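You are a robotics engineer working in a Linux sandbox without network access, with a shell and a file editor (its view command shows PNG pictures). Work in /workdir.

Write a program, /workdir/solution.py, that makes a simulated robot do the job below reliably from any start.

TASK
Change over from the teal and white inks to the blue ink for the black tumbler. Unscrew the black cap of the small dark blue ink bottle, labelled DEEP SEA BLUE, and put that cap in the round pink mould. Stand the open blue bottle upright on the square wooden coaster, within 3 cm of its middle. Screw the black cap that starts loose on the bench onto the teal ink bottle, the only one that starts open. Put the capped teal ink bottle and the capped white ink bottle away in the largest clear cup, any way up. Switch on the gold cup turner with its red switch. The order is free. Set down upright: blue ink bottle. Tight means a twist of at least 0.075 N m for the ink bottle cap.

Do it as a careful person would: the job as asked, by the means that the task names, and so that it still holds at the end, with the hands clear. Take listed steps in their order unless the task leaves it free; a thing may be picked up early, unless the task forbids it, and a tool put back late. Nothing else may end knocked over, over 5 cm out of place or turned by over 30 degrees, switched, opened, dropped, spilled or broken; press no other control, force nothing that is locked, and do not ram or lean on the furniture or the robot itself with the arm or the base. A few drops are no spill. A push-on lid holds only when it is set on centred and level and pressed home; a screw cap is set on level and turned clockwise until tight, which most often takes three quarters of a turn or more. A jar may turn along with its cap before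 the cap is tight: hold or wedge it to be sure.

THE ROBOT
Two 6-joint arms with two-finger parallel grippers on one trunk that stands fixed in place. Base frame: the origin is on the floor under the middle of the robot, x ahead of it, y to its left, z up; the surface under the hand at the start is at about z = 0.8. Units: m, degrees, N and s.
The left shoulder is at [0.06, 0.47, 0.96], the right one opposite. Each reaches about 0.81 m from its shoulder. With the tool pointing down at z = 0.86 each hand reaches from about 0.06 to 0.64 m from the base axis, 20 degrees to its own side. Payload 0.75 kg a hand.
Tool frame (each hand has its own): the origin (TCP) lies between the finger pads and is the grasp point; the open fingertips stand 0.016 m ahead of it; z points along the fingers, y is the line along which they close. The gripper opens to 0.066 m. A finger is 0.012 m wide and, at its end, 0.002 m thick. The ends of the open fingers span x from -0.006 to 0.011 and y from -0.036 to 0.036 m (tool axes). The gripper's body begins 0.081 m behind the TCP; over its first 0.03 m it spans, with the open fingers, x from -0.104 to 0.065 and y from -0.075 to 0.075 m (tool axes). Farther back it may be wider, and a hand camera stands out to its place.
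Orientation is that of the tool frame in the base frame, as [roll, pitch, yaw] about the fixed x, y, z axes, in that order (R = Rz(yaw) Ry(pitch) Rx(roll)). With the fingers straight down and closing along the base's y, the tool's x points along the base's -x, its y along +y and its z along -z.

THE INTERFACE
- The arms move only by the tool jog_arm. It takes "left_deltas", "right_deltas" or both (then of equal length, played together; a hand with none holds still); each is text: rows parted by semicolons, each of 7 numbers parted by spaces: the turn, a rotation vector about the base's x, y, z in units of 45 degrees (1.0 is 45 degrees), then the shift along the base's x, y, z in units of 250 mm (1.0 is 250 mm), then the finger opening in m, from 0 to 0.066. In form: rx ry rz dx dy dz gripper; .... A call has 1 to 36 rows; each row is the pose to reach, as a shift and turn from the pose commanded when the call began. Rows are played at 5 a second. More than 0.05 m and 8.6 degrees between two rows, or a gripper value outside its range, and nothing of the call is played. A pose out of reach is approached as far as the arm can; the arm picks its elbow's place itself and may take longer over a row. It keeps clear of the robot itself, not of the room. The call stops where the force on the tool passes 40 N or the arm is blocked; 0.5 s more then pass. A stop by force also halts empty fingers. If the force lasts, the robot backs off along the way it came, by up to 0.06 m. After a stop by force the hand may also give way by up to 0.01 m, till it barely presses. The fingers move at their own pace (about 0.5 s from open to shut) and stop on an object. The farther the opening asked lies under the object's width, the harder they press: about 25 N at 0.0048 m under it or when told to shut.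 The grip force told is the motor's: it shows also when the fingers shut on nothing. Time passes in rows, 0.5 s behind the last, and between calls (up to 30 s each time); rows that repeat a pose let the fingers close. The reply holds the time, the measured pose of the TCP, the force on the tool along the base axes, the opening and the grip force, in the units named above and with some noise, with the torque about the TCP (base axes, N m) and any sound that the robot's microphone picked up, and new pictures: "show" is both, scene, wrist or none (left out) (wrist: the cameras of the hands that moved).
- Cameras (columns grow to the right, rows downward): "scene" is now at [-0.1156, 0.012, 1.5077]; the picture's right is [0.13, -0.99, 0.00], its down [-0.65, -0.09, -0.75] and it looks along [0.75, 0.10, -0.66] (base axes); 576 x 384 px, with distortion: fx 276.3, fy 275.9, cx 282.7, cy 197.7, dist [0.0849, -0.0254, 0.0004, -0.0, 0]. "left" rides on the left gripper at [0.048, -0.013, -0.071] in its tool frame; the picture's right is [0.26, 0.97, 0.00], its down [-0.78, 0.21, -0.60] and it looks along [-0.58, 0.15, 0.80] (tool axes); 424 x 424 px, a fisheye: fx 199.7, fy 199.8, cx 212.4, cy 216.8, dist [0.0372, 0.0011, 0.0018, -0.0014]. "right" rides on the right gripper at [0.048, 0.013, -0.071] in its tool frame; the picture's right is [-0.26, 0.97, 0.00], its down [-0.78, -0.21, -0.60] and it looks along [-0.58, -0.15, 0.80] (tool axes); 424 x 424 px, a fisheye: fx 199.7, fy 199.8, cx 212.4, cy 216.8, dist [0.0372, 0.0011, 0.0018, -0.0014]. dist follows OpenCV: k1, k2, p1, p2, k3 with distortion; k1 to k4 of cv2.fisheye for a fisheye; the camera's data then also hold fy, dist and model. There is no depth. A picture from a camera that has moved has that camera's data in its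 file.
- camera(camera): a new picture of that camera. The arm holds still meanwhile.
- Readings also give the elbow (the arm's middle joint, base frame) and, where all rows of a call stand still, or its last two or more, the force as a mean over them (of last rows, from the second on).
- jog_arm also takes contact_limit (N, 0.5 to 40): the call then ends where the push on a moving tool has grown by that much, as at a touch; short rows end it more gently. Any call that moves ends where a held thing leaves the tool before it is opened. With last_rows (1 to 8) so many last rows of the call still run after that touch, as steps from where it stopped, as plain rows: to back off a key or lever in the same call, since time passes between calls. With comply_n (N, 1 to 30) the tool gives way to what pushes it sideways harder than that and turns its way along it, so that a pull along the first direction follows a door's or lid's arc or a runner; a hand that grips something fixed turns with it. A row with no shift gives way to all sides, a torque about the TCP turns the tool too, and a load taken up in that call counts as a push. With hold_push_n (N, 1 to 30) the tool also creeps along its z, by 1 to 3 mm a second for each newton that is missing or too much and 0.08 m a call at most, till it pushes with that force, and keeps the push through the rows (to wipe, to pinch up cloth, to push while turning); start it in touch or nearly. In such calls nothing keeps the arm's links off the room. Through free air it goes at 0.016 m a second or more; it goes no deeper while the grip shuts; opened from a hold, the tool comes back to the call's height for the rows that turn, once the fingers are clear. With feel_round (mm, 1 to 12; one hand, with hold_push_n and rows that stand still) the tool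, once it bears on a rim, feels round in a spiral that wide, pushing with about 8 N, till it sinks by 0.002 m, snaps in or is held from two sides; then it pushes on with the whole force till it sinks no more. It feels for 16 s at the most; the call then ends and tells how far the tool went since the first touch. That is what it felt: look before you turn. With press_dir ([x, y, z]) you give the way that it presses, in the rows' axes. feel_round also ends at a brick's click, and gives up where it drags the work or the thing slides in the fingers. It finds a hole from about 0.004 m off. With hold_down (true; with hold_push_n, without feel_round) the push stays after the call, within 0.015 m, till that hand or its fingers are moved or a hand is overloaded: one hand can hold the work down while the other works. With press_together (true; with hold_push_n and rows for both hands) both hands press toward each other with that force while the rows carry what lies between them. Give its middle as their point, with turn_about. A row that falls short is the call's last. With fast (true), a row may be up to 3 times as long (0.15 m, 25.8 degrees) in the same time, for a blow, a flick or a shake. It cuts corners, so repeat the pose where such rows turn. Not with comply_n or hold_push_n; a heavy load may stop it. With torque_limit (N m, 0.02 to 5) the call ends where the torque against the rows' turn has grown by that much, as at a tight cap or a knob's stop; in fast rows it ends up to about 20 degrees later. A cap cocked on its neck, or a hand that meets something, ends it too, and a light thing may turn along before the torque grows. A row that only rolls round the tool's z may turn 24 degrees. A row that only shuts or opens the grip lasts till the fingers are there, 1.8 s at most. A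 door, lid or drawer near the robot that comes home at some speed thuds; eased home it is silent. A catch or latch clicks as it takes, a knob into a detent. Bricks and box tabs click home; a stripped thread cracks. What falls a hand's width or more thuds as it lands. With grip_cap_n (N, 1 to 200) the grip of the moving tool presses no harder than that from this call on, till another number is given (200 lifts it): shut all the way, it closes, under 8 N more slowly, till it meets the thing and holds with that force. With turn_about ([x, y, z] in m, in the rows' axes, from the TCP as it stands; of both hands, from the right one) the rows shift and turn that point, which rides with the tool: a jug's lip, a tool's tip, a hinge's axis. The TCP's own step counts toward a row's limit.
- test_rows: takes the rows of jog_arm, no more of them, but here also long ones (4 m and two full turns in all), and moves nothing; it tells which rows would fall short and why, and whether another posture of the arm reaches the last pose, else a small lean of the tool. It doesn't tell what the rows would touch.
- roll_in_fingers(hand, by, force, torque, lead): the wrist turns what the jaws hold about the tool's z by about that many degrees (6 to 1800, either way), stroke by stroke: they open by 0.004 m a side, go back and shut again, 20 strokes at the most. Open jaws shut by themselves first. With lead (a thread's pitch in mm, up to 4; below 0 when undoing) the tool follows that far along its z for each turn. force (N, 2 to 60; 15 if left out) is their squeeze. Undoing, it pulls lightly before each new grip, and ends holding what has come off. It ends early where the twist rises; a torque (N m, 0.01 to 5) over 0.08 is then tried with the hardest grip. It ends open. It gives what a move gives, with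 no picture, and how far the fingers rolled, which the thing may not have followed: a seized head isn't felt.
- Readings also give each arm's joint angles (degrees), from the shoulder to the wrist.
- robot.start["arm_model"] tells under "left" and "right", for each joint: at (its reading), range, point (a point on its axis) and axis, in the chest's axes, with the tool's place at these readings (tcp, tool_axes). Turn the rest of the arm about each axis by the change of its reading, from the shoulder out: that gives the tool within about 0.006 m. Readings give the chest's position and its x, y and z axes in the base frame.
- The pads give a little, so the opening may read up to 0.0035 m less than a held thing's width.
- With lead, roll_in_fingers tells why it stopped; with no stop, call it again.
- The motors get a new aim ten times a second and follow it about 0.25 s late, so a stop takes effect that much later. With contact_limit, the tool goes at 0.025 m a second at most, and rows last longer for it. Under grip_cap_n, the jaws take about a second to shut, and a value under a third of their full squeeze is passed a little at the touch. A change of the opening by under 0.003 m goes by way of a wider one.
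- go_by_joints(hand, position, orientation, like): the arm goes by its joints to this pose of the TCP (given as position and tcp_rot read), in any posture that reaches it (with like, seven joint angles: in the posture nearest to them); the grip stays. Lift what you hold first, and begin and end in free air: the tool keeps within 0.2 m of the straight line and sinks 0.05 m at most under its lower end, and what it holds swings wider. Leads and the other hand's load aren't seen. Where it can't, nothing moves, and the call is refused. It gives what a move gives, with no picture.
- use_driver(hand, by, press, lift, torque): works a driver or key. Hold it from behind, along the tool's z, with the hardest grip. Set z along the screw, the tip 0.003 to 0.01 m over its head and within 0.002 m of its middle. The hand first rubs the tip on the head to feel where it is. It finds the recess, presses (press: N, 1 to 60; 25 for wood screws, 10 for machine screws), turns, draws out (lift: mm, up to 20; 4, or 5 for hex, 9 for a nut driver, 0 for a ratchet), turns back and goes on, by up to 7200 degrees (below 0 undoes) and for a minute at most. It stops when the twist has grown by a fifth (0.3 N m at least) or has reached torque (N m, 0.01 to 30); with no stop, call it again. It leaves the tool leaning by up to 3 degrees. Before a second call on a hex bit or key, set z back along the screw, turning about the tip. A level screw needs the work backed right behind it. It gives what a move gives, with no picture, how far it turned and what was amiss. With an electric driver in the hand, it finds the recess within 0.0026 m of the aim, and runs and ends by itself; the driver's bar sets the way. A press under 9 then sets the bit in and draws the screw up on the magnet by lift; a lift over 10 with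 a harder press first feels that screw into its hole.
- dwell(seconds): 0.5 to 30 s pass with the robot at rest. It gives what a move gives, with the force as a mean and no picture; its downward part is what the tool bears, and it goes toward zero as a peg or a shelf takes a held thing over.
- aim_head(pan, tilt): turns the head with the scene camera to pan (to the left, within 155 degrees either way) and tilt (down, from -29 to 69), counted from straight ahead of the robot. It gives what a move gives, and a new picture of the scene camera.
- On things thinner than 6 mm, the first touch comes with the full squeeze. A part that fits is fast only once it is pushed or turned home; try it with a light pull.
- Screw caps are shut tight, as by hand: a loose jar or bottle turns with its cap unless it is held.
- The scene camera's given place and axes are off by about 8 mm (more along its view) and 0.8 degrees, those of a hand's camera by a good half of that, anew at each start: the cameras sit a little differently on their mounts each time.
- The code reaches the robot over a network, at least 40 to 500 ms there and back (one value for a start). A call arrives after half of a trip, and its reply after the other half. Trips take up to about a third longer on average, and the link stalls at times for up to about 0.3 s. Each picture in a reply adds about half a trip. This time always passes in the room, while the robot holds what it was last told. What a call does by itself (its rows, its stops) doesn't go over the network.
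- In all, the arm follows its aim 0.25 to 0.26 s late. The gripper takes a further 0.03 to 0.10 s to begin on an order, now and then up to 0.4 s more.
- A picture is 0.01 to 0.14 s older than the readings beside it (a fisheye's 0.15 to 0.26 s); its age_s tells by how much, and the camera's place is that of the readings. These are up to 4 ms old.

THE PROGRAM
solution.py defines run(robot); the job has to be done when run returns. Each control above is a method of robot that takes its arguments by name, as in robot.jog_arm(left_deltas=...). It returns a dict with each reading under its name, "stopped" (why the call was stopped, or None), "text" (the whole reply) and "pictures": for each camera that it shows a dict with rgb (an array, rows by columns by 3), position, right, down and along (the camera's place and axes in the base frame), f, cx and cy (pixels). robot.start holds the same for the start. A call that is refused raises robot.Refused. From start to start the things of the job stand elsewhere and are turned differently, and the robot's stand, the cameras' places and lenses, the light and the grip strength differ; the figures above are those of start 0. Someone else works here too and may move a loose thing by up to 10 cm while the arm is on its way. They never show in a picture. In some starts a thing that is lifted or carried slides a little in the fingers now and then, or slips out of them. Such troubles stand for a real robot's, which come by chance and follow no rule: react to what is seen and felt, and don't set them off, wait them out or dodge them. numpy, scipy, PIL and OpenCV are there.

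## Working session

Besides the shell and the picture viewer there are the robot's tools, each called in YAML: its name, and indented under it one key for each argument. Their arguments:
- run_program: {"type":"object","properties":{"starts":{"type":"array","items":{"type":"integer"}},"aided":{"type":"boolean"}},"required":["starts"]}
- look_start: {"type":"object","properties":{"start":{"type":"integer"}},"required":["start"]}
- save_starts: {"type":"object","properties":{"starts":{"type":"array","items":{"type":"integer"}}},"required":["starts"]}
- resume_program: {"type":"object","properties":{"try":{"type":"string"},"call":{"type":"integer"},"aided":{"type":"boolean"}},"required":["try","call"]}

Start 0 reads:
clock: 0.0
left_position: [0.3012, 0.1879, 1.1697]
left_tcp_rot: [179.6, -0.3, 179.9]
left_ft_force: [-0.2, 0.5, -0.8]
left_moment: [-0.06, -0.01, 0.0]
left_gripper_width: 0.0658
left_gripper_force: 0.0
left_joint angles: [49.4, 7.4, 0.0, 59.1, 0.1, 114.0, 49.3]
left_elbow: [0.1249, 0.3934, 1.2498]
right_position: [0.3005, -0.4697, 1.1581]
right_tcp_rot: [-180.0, -0.4, 179.9]
right_ft_force: [-0.7, 0.6, -0.6]
right_moment: [-0.04, -0.07, -0.03]
right_gripper_width: 0.066
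right_gripper_force: 0.1
right_joint angles: [0.0, -19.2, 0.0, 90.8, 0.0, 108.9, 0.1]
right_elbow: [0.0163, -0.4684, 1.2623]
chest position: [0.0001, -0.0, 0.96]
chest axes: [[1.0, 0.0, 0.0], [0.0, 1.0, 0.0], [0.0, 0.0, 1.0]]
head pan, tilt: [7.5, 41.1]
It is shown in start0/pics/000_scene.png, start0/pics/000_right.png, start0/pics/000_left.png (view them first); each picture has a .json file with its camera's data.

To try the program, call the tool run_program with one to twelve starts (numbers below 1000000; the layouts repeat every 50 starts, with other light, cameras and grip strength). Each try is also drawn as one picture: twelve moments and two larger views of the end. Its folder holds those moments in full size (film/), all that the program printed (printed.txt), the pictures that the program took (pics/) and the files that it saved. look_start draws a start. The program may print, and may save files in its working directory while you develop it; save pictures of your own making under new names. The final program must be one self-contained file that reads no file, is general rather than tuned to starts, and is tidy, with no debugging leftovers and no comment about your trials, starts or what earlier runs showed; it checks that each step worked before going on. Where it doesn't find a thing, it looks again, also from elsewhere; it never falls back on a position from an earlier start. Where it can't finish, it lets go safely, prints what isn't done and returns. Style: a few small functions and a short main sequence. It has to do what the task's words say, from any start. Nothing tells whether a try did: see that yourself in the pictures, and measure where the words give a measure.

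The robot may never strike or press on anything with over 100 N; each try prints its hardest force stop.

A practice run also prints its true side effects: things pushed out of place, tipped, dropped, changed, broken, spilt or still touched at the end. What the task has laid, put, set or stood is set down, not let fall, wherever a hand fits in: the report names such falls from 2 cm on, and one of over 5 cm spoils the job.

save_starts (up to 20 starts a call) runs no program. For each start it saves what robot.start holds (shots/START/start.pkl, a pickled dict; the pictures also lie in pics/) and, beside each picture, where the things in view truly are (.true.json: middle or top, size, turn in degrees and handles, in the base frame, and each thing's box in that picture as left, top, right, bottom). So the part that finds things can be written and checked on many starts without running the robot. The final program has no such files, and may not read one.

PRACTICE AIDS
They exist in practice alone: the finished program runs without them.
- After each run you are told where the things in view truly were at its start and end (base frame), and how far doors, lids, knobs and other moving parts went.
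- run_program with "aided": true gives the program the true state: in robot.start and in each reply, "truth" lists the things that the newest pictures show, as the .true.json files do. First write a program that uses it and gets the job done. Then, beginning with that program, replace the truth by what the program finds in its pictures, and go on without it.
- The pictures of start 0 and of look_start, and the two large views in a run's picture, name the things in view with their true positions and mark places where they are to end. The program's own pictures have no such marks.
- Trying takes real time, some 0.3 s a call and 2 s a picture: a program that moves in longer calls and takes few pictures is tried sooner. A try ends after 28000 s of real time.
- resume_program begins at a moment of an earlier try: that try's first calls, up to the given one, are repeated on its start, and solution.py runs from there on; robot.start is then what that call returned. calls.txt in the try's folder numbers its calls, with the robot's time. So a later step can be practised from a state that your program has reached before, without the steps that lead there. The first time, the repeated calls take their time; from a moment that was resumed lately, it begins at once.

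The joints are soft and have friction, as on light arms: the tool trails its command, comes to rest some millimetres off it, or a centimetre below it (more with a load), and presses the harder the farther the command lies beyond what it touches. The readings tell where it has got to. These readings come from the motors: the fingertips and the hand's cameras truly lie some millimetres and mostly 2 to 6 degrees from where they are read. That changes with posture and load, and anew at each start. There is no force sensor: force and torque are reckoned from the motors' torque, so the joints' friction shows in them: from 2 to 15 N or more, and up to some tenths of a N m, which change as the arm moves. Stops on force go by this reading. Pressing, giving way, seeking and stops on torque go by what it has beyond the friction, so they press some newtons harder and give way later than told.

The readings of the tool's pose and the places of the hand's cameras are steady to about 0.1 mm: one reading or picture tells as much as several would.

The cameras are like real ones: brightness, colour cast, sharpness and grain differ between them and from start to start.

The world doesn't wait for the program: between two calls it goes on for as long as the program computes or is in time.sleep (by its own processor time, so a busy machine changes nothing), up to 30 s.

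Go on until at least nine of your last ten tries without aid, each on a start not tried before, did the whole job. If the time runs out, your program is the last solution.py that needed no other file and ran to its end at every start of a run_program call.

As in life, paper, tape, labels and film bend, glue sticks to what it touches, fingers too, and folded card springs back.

```bash
cd /workdir; ls -laR . | head -50; cat start0/pics/*.json; nproc; free -g; python3 -V; python3 -c "import cv2, scipy, numpy; print(cv2.__version__, scipy.__version__, numpy.__version__)"; pip list 2>/dev/null
```

```text
.:
total 16
drwxr-xr-x  4 agent agent 4096 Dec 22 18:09 .
drwxr-xr-x 22 root  root  4096 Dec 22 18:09 ..
drwxr-xr-x  2 agent agent 4096 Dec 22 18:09 pics
drwxr-xr-x  3 agent agent 4096 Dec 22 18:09 start0

./pics:
total 8
drwxr-xr-x 2 agent agent 4096 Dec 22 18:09 .
drwxr-xr-x 4 agent agent 4096 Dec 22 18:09 ..

./start0:
total 12
drwxr-xr-x 3 agent agent 4096 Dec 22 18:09 .
drwxr-xr-x 4 agent agent 4096 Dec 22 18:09 ..
drwxr-xr-x 2 agent agent 4096 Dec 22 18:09 pics

./start0/pics:
total 752
drwxr-xr-x 2 agent agent   4096 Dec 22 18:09 .
drwxr-xr-x 3 agent agent   4096 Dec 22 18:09 ..
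-rw-r--r-- 1 agent agent    273 Jan  1  1970 000_left.json
-rw-r--r-- 1 agent agent 245693 Jan  1  1970 000_left.png
-rw-r--r-- 1 agent agent    275 Jan  1  1970 000_right.json
-rw-r--r-- 1 agent agent 215711 Jan  1  1970 000_right.png
-rw-r--r-- 1 agent agent    274 Jan  1  1970 000_scene.json
-rw-r--r-- 1 agent agent 286225 Jan  1  1970 000_scene.png
{"position": [0.2549, 0.1751, 1.241], "right": [-0.2549, 0.9669, 0.0099], "down": [0.7796, 0.1995, 0.5937], "along": [0.5721, 0.1591, -0.8046], "f": 199.7, "cx": 212.4, "cy": 216.8, "fy": 199.8, "dist": [0.0372, 0.0011, 0.0018, -0.0014], "model": "fisheye", "age_s": 0.252}{"position": [0.253, -0.4572, 1.2292], "right": [0.2565, 0.9665, 0.0006], "down": [0.7801, -0.2074, 0.5904], "along": [0.5708, -0.1509, -0.8071], "f": 199.7, "cx": 212.4, "cy": 216.8, "fy": 199.8, "dist": [0.0372, 0.0011, 0.0018, -0.0014], "model": "fisheye", "age_s": 0.177}{"position": [-0.1156, 0.012, 1.5077], "right": [0.1306, -0.9914, 0.0], "down": [-0.6521, -0.0859, -0.7533], "along": [0.7468, 0.0984, -0.6577], "f": 276.3, "cx": 282.7, "cy": 197.7, "fy": 275.9, "dist": [0.0849, -0.0254, 0.0004, -0.0, 0], "model": "radial", "age_s": 0.091}2
               total        used        free      shared  buff/cache   available
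Mem:               3           0           3           0           0           3
Swap:              0           0           0
Python 3.13.15
4.12.0 1.16.1 2.3.5
```

View /workdir/start0/pics/000_scene.png

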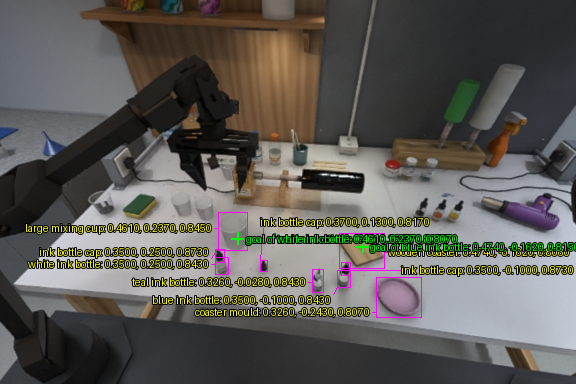

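View /workdir/start0/pics/000_right.png

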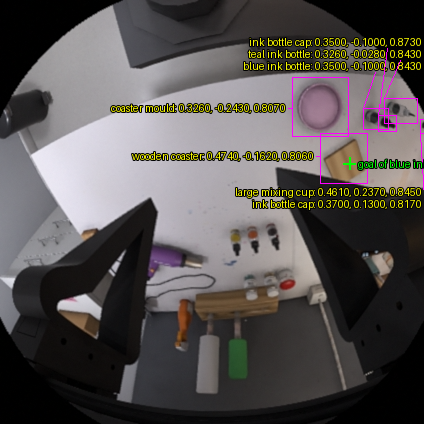

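View /workdir/start0/pics/000_left.png

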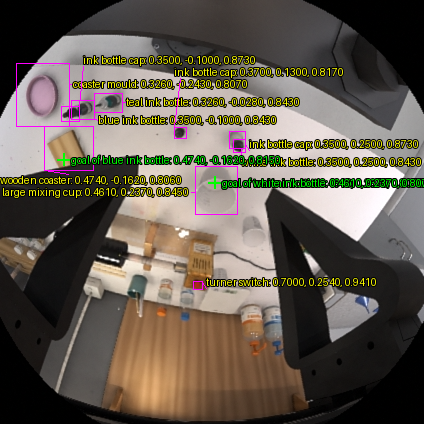

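save_starts:
  starts: [0,1,2,3,4,5,6,7,8,9,10,11,12,13,14,15,16,17,18,19]

```text
shots/0: start.pkl, pics/000_scene.true.json, pics/000_right.true.json, pics/000_left.true.json
shots/1: start.pkl, pics/000_scene.true.json, pics/000_right.true.json, pics/000_left.true.json
shots/2: start.pkl, pics/000_scene.true.json, pics/000_right.true.json, pics/000_left.true.json
shots/3: start.pkl, pics/000_scene.true.json, pics/000_right.true.json, pics/000_left.true.json
shots/4: start.pkl, pics/000_scene.true.json, pics/000_right.true.json, pics/000_left.true.json
shots/5: start.pkl, pics/000_scene.true.json, pics/000_right.true.json, pics/000_left.true.json
shots/6: start.pkl, pics/000_scene.true.json, pics/000_right.true.json, pics/000_left.true.json
shots/7: start.pkl, pics/000_scene.true.json, pics/000_right.true.json, pics/000_left.true.json
shots/8: start.pkl, pics/000_scene.true.json, pics/000_right.true.json, pics/000_left.true.json
shots/9: start.pkl, pics/000_scene.true.json, pics/000_right.true.json, pics/000_left.true.json
shots/10: start.pkl, pics/000_scene.true.json, pics/000_right.true.json, pics/000_left.true.json
shots/11: start.pkl, pics/000_scene.true.json, pics/000_right.true.json, pics/000_left.true.json
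shots/12: start.pkl, pics/000_scene.true.json, pics/000_right.true.json, pics/000_left.true.json
shots/13: start.pkl, pics/000_scene.true.json, pics/000_right.true.json, pics/000_left.true.json
shots/14: start.pkl, pics/000_scene.true.json, pics/000_right.true.json, pics/000_left.true.json
shots/15: start.pkl, pics/000_scene.true.json, pics/000_right.true.json, pics/000_left.true.json
shots/16: start.pkl, pics/000_scene.true.json, pics/000_right.true.json, pics/000_left.true.json
shots/17: start.pkl, pics/000_scene.true.json, pics/000_right.true.json, pics/000_left.true.json
shots/18: start.pkl, pics/000_scene.true.json, pics/000_right.true.json, pics/000_left.true.json
shots/19: start.pkl, pics/000_scene.true.json, pics/000_right.true.json, pics/000_left.true.json
```

look_start:
  start: 1

```text
clock: 0.0
left_position: [0.2813, 0.2159, 1.17]
left_tcp_rot: [179.6, -0.4, 179.9]
left_ft_force: [-0.6, -0.3, 0.8]
left_moment: [0.01, 0.05, 0.02]
left_gripper_width: 0.066
left_gripper_force: 0.1
left_joint angles: [48.9, 0.0, 0.0, 68.5, 0.1, 112.0, 48.8]
left_elbow: [0.1, 0.4278, 1.2606]
right_position: [0.3003, -0.4704, 1.1583]
right_tcp_rot: [-179.9, -0.4, -179.9]
right_ft_force: [1.0, 0.9, -0.6]
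right_moment: [-0.02, 0.06, -0.03]
right_gripper_width: 0.0662
right_gripper_force: 0.0
right_joint angles: [0.0, -19.2, 0.0, 90.7, -0.1, 108.9, -0.2]
right_elbow: [0.0174, -0.4688, 1.2624]
chest position: [-0.0001, -0.0, 0.9601]
chest axes: [[1.0, 0.0, 0.0], [0.0, 1.0, 0.0], [0.0, 0.0, 1.0]]
head pan, tilt: [-12.6, 50.3]
pictures: runs/002_start1/pics/000_scene.png, runs/002_start1/pics/000_right.png, runs/002_start1/pics/000_left.png
```

```bash
cd /workdir; ls shots/0 shots/0/pics; cat shots/0/pics/*.true.json; python3 -c "
import pickle
d=pickle.load(open('shots/0/start.pkl','rb'))
for k,v in d.items():
    if k=='pictures':
        for c,p in v.items(): print(c,{a:(b if a!='rgb' else b.shape) for a,b in p.items()})
    else: print(k,repr(v))
"
```

```text
shots/0:
pics
start.pkl

shots/0/pics:
000_left.json
000_left.png
000_left.true.json
000_right.json
000_right.png
000_right.true.json
000_scene.json
000_scene.png
000_scene.true.json
{"time_s": 0.0, "things": [{"name": "blue ink bottle", "centre": [0.35, -0.1, 0.843], "size": [0.029, 0.029, 0.086], "yaw": -90.0, "tilt": 0, "foot_top_z": [0.8, 0.886], "box": [71, 100, 94, 119]}, {"name": "coaster mould", "centre": [0.326, -0.243, 0.807], "size": [0.106, 0.105, 0.014], "yaw": -90.0, "tilt": 0, "foot_top_z": [0.8, 0.814], "box": [16, 63, 69, 126]}, {"name": "wooden coaster", "centre": [0.474, -0.162, 0.806], "size": [0.1, 0.1, 0.012], "yaw": -152.0, "tilt": 0, "foot_top_z": [0.8, 0.812], "box": [44, 126, 93, 170]}, {"name": "teal ink bottle", "centre": [0.326, -0.028, 0.843], "size": [0.029, 0.029, 0.086], "yaw": -60.0, "tilt": 0, "foot_top_z": [0.8, 0.886], "box": [94, 93, 122, 112]}, {"name": "large mixing cup", "centre": [0.461, 0.237, 0.845], "size": [0.084, 0.082, 0.09], "yaw": 61.0, "tilt": 0, "foot_top_z": [0.8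, 0.89], "box": [195, 166, 237, 214]}, {"name": "white ink bottle", "centre": [0.35, 0.25, 0.843], "size": [0.029, 0.029, 0.086], "yaw": -90.0, "tilt": 0, "foot_top_z": [0.8, 0.886], "box": [229, 131, 245, 148]}, {"name": "turner switch", "centre": [0.7, 0.254, 0.941], "handles": [[0.708, 0.254, 0.946]], "moves": "turns", "axis": [0.0, 1.0, 0.0], "pivot": [0.7, 0.254, 0.938], "now": -12.0, "shut_open": [-12.0, 12.0], "box": [193, 281, 202, 289]}, {"name": "ink bottle cap", "centre": [0.35, 0.25, 0.873], "size": [0.022, 0.021, 0.034], "yaw": -90.0, "tilt": 0, "foot_top_z": [0.856, 0.89], "box": [233, 139, 245, 152]}, {"name": "ink bottle cap", "centre": [0.37, 0.13, 0.817], "size": [0.022, 0.021, 0.034], "yaw": -90.0, "tilt": 0, "foot_top_z": [0.8, 0.834], "box": [174, 127, 186, 138]}, {"name": "ink bottle cap", "centre": [0.35, -0.1, 0.873], "size": [0.022, 0.021, 0.034], "yaw": -90.0, "tilt": 0, "foot_top_z": [0.856, 0.89], "box": [61, 106, 79, 121]}]}{"time_s": 0.0, "things": [{"name": "blue ink bottle", "centre": [0.35, -0.1, 0.843], "size": [0.029, 0.029, 0.086], "yaw": -90.0, "tilt": 0, "foot_top_z": [0.8, 0.886], "box": [363, 108, 388, 129]}, {"name": "coaster mould", "centre": [0.326, -0.243, 0.807], "size": [0.106, 0.105, 0.014], "yaw": -90.0, "tilt": 0, "foot_top_z": [0.8, 0.814], "box": [292, 77, 348, 136]}, {"name": "wooden coaster", "centre": [0.474, -0.162, 0.806], "size": [0.1, 0.1, 0.012], "yaw": -152.0, "tilt": 0, "foot_top_z": [0.8, 0.812], "box": [320, 133, 367, 183]}, {"name": "teal ink bottle", "centre": [0.326, -0.028, 0.843], "size": [0.029, 0.029, 0.086], "yaw": -60.0, "tilt": 0, "foot_top_z": [0.8, 0.886], "box": [384, 98, 417, 123]}, {"name": "large mixing cup", "centre": [0.461, 0.237, 0.845], "size": [0.084, 0.082, 0.09], "yaw": 61.0, "tilt": 0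, "foot_top_z": [0.8, 0.89], "box": [426, 137, 448, 175]}, {"name": "white ink bottle", "centre": [0.35, 0.25, 0.843], "size": [0.029, 0.029, 0.086], "yaw": -90.0, "tilt": 0, "foot_top_z": [0.8, 0.886]}, {"name": "turner switch", "centre": [0.7, 0.254, 0.941], "handles": [[0.708, 0.254, 0.946]], "moves": "turns", "axis": [0.0, 1.0, 0.0], "pivot": [0.7, 0.254, 0.938], "now": -12.0, "shut_open": [-12.0, 12.0]}, {"name": "ink bottle cap", "centre": [0.35, 0.25, 0.873], "size": [0.022, 0.021, 0.034], "yaw": -90.0, "tilt": 0, "foot_top_z": [0.856, 0.89]}, {"name": "ink bottle cap", "centre": [0.37, 0.13, 0.817], "size": [0.022, 0.021, 0.034], "yaw": -90.0, "tilt": 0, "foot_top_z": [0.8, 0.834], "box": [420, 119, 435, 133]}, {"name": "ink bottle cap", "centre": [0.35, -0.1, 0.873], "size": [0.022, 0.021, 0.034], "yaw": -90.0, "tilt": 0, "foot_top_z": [0.856, 0.89], "box": [378, 115, 396, 131]}]}{"time_s": 0.0, "things": [{"name": "blue ink bottle", "centre": [0.35, -0.1, 0.843], "size": [0.029, 0.029, 0.086], "yaw": -90.0, "tilt": 0, "foot_top_z": [0.8, 0.886], "box": [337, 270, 350, 287]}, {"name": "coaster mould", "centre": [0.326, -0.243, 0.807], "size": [0.106, 0.105, 0.014], "yaw": -90.0, "tilt": 0, "foot_top_z": [0.8, 0.814], "box": [376, 277, 421, 317]}, {"name": "wooden coaster", "centre": [0.474, -0.162, 0.806], "size": [0.1, 0.1, 0.012], "yaw": -152.0, "tilt": 0, "foot_top_z": [0.8, 0.812], "box": [339, 233, 384, 268]}, {"name": "teal ink bottle", "centre": [0.326, -0.028, 0.843], "size": [0.029, 0.029, 0.086], "yaw": -60.0, "tilt": 0, "foot_top_z": [0.8, 0.886], "box": [312, 269, 323, 292]}, {"name": "large mixing cup", "centre": [0.461, 0.237, 0.845], "size": [0.084, 0.082, 0.09], "yaw": 61.0, "tilt": 0, "foot_top_z": [0.8, 0.89], "box": [218, 212, 247, 250]}, {"name":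 "white ink bottle", "centre": [0.35, 0.25, 0.843], "size": [0.029, 0.029, 0.086], "yaw": -90.0, "tilt": 0, "foot_top_z": [0.8, 0.886], "box": [215, 257, 228, 274]}, {"name": "turner switch", "centre": [0.7, 0.254, 0.941], "handles": [[0.708, 0.254, 0.946]], "moves": "turns", "axis": [0.0, 1.0, 0.0], "pivot": [0.7, 0.254, 0.938], "now": -12.0, "shut_open": [-12.0, 12.0]}, {"name": "ink bottle cap", "centre": [0.35, 0.25, 0.873], "size": [0.022, 0.021, 0.034], "yaw": -90.0, "tilt": 0, "foot_top_z": [0.856, 0.89], "box": [215, 249, 224, 262]}, {"name": "ink bottle cap", "centre": [0.37, 0.13, 0.817], "size": [0.022, 0.021, 0.034], "yaw": -90.0, "tilt": 0, "foot_top_z": [0.8, 0.834], "box": [260, 260, 267, 271]}, {"name": "ink bottle cap", "centre": [0.35, -0.1, 0.873], "size": [0.022, 0.021, 0.034], "yaw": -90.0, "tilt": 0, "foot_top_z": [0.856, 0.89], "box": [341, 262, 350, 275]}]}stopped None
text 'clock: 0.0\nleft_position: [0.3012, 0.1879, 1.1697]\nleft_tcp_rot: [179.6, -0.3, 179.9]\nleft_ft_force: [-0.2, 0.5, -0.8]\nleft_moment: [-0.06, -0.01, 0.0]\nleft_gripper_width: 0.0658\nleft_gripper_force: 0.0\nleft_joint angles: [49.4, 7.4, 0.0, 59.1, 0.1, 114.0, 49.3]\nleft_elbow: [0.1249, 0.3934, 1.2498]\nright_position: [0.3005, -0.4697, 1.1581]\nright_tcp_rot: [-180.0, -0.4, 179.9]\nright_ft_force: [-0.7, 0.6, -0.6]\nright_moment: [-0.04, -0.07, -0.03]\nright_gripper_width: 0.066\nright_gripper_force: 0.1\nright_joint angles: [0.0, -19.2, 0.0, 90.8, 0.0, 108.9, 0.1]\nright_elbow: [0.0163, -0.4684, 1.2623]\nchest position: [0.0001, -0.0, 0.96]\nchest axes: [[1.0, 0.0, 0.0], [0.0, 1.0, 0.0], [0.0, 0.0, 1.0]]\nhead pan, tilt: [7.5, 41.1]'
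clock 0.0
left_position [0.3012, 0.1879, 1.1697]
left_tcp_rot [179.6, -0.3, 179.9]
left_ft_force [-0.2, 0.5, -0.8]
left_moment [-0.06, -0.01, 0.0]
left_gripper_width 0.0658
left_gripper_force 0.0
left_joint angles [49.4, 7.4, 0.0, 59.1, 0.1, 114.0, 49.3]
left_elbow [0.1249, 0.3934, 1.2498]
right_position [0.3005, -0.4697, 1.1581]
right_tcp_rot [-180.0, -0.4, 179.9]
right_ft_force [-0.7, 0.6, -0.6]
right_moment [-0.04, -0.07, -0.03]
right_gripper_width 0.066
right_gripper_force 0.1
right_joint angles [0.0, -19.2, 0.0, 90.8, 0.0, 108.9, 0.1]
right_elbow [0.0163, -0.4684, 1.2623]
chest position [0.0001, -0.0, 0.96]
chest axes [[1.0, 0.0, 0.0], [0.0, 1.0, 0.0], [0.0, 0.0, 1.0]]
head pan, tilt [7.5, 41.1]
scene {'position': array([-0.1156,  0.012 ,  1.5077]), 'right': array([ 0.1306, -0.9914,  0.    ]), 'down': array([-0.6521, -0.0859, -0.7533]), 'along': array([ 0.7468,  0.0984, -0.6577]), 'f': 276.3, 'cx': 282.7, 'cy': 197.7, 'fy': 275.9, 'dist': array([ 0.0849, -0.0254,  0.0004, -0.    ,  0.    ]), 'model': 'radial', 'age_s': 0.091, 'rgb': (384, 576, 3)}
right {'position': array([ 0.253 , -0.4572,  1.2292]), 'right': array([2.565e-01, 9.665e-01, 6.000e-04]), 'down': array([ 0.7801, -0.2074,  0.5904]), 'along': array([ 0.5708, -0.1509, -0.8071]), 'f': 199.7, 'cx': 212.4, 'cy': 216.8, 'fy': 199.8, 'dist': array([ 0.0372,  0.0011,  0.0018, -0.0014]), 'model': 'fisheye', 'age_s': 0.177, 'rgb': (424, 424, 3)}
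left {'position': array([0.2549, 0.1751, 1.241 ]), 'right': array([-0.2549,  0.9669,  0.0099]), 'down': array([0.7796, 0.1995, 0.5937]), 'along': array([ 0.5721,  0.1591, -0.8046]), 'f': 199.7, 'cx': 212.4, 'cy': 216.8, 'fy': 199.8, 'dist': array([ 0.0372,  0.0011,  0.0018, -0.0014]), 'model': 'fisheye', 'age_s': 0.252, 'rgb': (424, 424, 3)}
arm_model {'left': {'at': [49.43, 7.43, 0.0, 59.06, 0.06, 114.02, 49.31], 'range': [[-175.0, 175.0], [-104.0, 70.0], [0.0, 0.0], [2.0, 178.0], [-175.0, 175.0], [-105.0, 126.0], [-175.0, 175.0]], 'point': [[0.06, 0.47, -0.048], [0.06, 0.47, 0.0], [0.06, 0.47, 0.0], [0.1236, 0.3957, 0.2898], [0.2429, 0.2563, 0.3695], [0.3026, 0.1867, 0.4094], [0.3019, 0.1873, 0.3047]], 'axis': [[0.0, 0.0, -1.0], [0.7596, 0.6504, 0.0], [0.0, 0.0, 0.0], [0.7596, 0.6504, 0.0], [-0.5964, 0.6966, -0.3988], [0.7599, 0.6501, -0.0009], [0.0065, -0.0063, 1.0]], 'slides': [False, False, False, False, False, False, False], 'tcp': [0.3013, 0.1879, 0.2097], 'tool_axes': [[-1.0, 0.0018, 0.0058], [0.0018, 1.0, 0.0063], [-0.0057, 0.0063, -1.0]]}, 'right': {'at': [0.04, -19.23, 0.0, 90.77, 0.03, 108.91, 0.08], 'range': [[-175.0, 175.0], [-104.0, 70.0], [0.0, 0.0], [2.0, 178.0], [-175.0, 175.0], [-105.0, 126.0], [-175.0, 175.0]], 'point': [[0.06, -0.47, -0.0481], [0.06, -0.47, 0.0], [0.06, -0.47, 0.0], [0.0174, -0.47, 0.3029], [0.2072, -0.4699, 0.3662], [0.302, -0.4698, 0.3979], [0.3012, -0.4698, 0.2931]], 'axis': [[0.0, 0.0, 1.0], [-0.0007, 1.0, 0.0], [0.0, 0.0, 0.0], [-0.0007, 1.0, 0.0], [0.9485, 0.0007, 0.3166], [-0.0008, 1.0, 0.0005], [-0.0079, 0.0005, -1.0]], 'slides': [False, False, False, False, False, False, False], 'tcp': [0.3005, -0.4697, 0.1981], 'tool_axes': [[-1.0, 0.0014, 0.0071], [0.0014, 1.0, 0.0004], [-0.0071, 0.0005, -1.0]]}}
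```

save_starts:
  starts: [20,21,22,23,24,25,26,27,28,29]

```text
shots/20: start.pkl, pics/000_scene.true.json, pics/000_right.true.json, pics/000_left.true.json
shots/21: start.pkl, pics/000_scene.true.json, pics/000_right.true.json, pics/000_left.true.json
shots/22: start.pkl, pics/000_scene.true.json, pics/000_right.true.json, pics/000_left.true.json
shots/23: start.pkl, pics/000_scene.true.json, pics/000_right.true.json, pics/000_left.true.json
shots/24: start.pkl, pics/000_scene.true.json, pics/000_right.true.json, pics/000_left.true.json
shots/25: start.pkl, pics/000_scene.true.json, pics/000_right.true.json, pics/000_left.true.json
shots/26: start.pkl, pics/000_scene.true.json, pics/000_right.true.json, pics/000_left.true.json
shots/27: start.pkl, pics/000_scene.true.json, pics/000_right.true.json, pics/000_left.true.json
shots/28: start.pkl, pics/000_scene.true.json, pics/000_right.true.json, pics/000_left.true.json
shots/29: start.pkl, pics/000_scene.true.json, pics/000_right.true.json, pics/000_left.true.json
```

```bash
cd /workdir; mkdir -p tools view; cat > tools/lay.py <<'E'
import json,glob,pickle,sys
for s in range(30):
    T={}
    for c in ['scene','left','right']:
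        for t in json.load(open(f'shots/{s}/pics/000_{c}.true.json'))['things']:
            T[(t['name'],tuple(t['centre']))]=t
    d=pickle.load(open(f'shots/{s}/start.pkl','rb'))
    print(s,'L',d['left_position'],'R',d['right_position'],d['head pan, tilt'],d['chest position'],d['scene']['position'])
    for k,t in sorted(T.items()):
        if t['name']=='ink bottle cap' and t['centre'][2]>t['foot_top_z'][0] and t['foot_top_z'][0]>0.85: continue
        print('    ',t['name'],t['centre'],t.get('size'),t.get('yaw'),t.get('tilt'),t.get('foot_top_z'),t.get('handles',''),t.get('axis',''),t.get('now',''))
E
python3 tools/lay.py
```

```text
Traceback (most recent call last):
  File "/workdir/tools/lay.py", line 8, in <module>
    print(s,'L',d['left_position'],'R',d['right_position'],d['head pan, tilt'],d['chest position'],d['scene']['position'])
                                                                                                   ~^^^^^^^^^
KeyError: 'scene'
```

```bash
cd /workdir; cat > tools/mont.py <<'E'
import sys,cv2,numpy as np
def mont(files,out,cols=3,scale=1.0):
    ims=[cv2.imread(f) if isinstance(f,str) else f for f in files]
    ims=[cv2.resize(i,None,fx=scale,fy=scale,interpolation=cv2.INTER_CUBIC) for i in ims]
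    h=max(i.shape[0] for i in ims);w=max(i.shape[1] for i in ims)
    rows=(len(ims)+cols-1)//cols
    M=np.zeros((rows*h,cols*w,3),np.uint8)
    for k,i in enumerate(ims):
        M[k//cols*h:k//cols*h+i.shape[0],k%cols*w:k%cols*w+i.shape[1]]=i
    cv2.imwrite(out,M)
if __name__=='__main__':
    mont(sys.argv[4:],sys.argv[1],int(sys.argv[2]),float(sys.argv[3]))
E
python3 tools/mont.py view/a.png 3 1 $(for s in 0 1 2 3 4 5 6 7 8; do echo shots/$s/pics/000_scene.png; done)
python3 tools/mont.py view/b.png 1 3 shots/0/pics/000_scene.png
```

```text
(no output)
```

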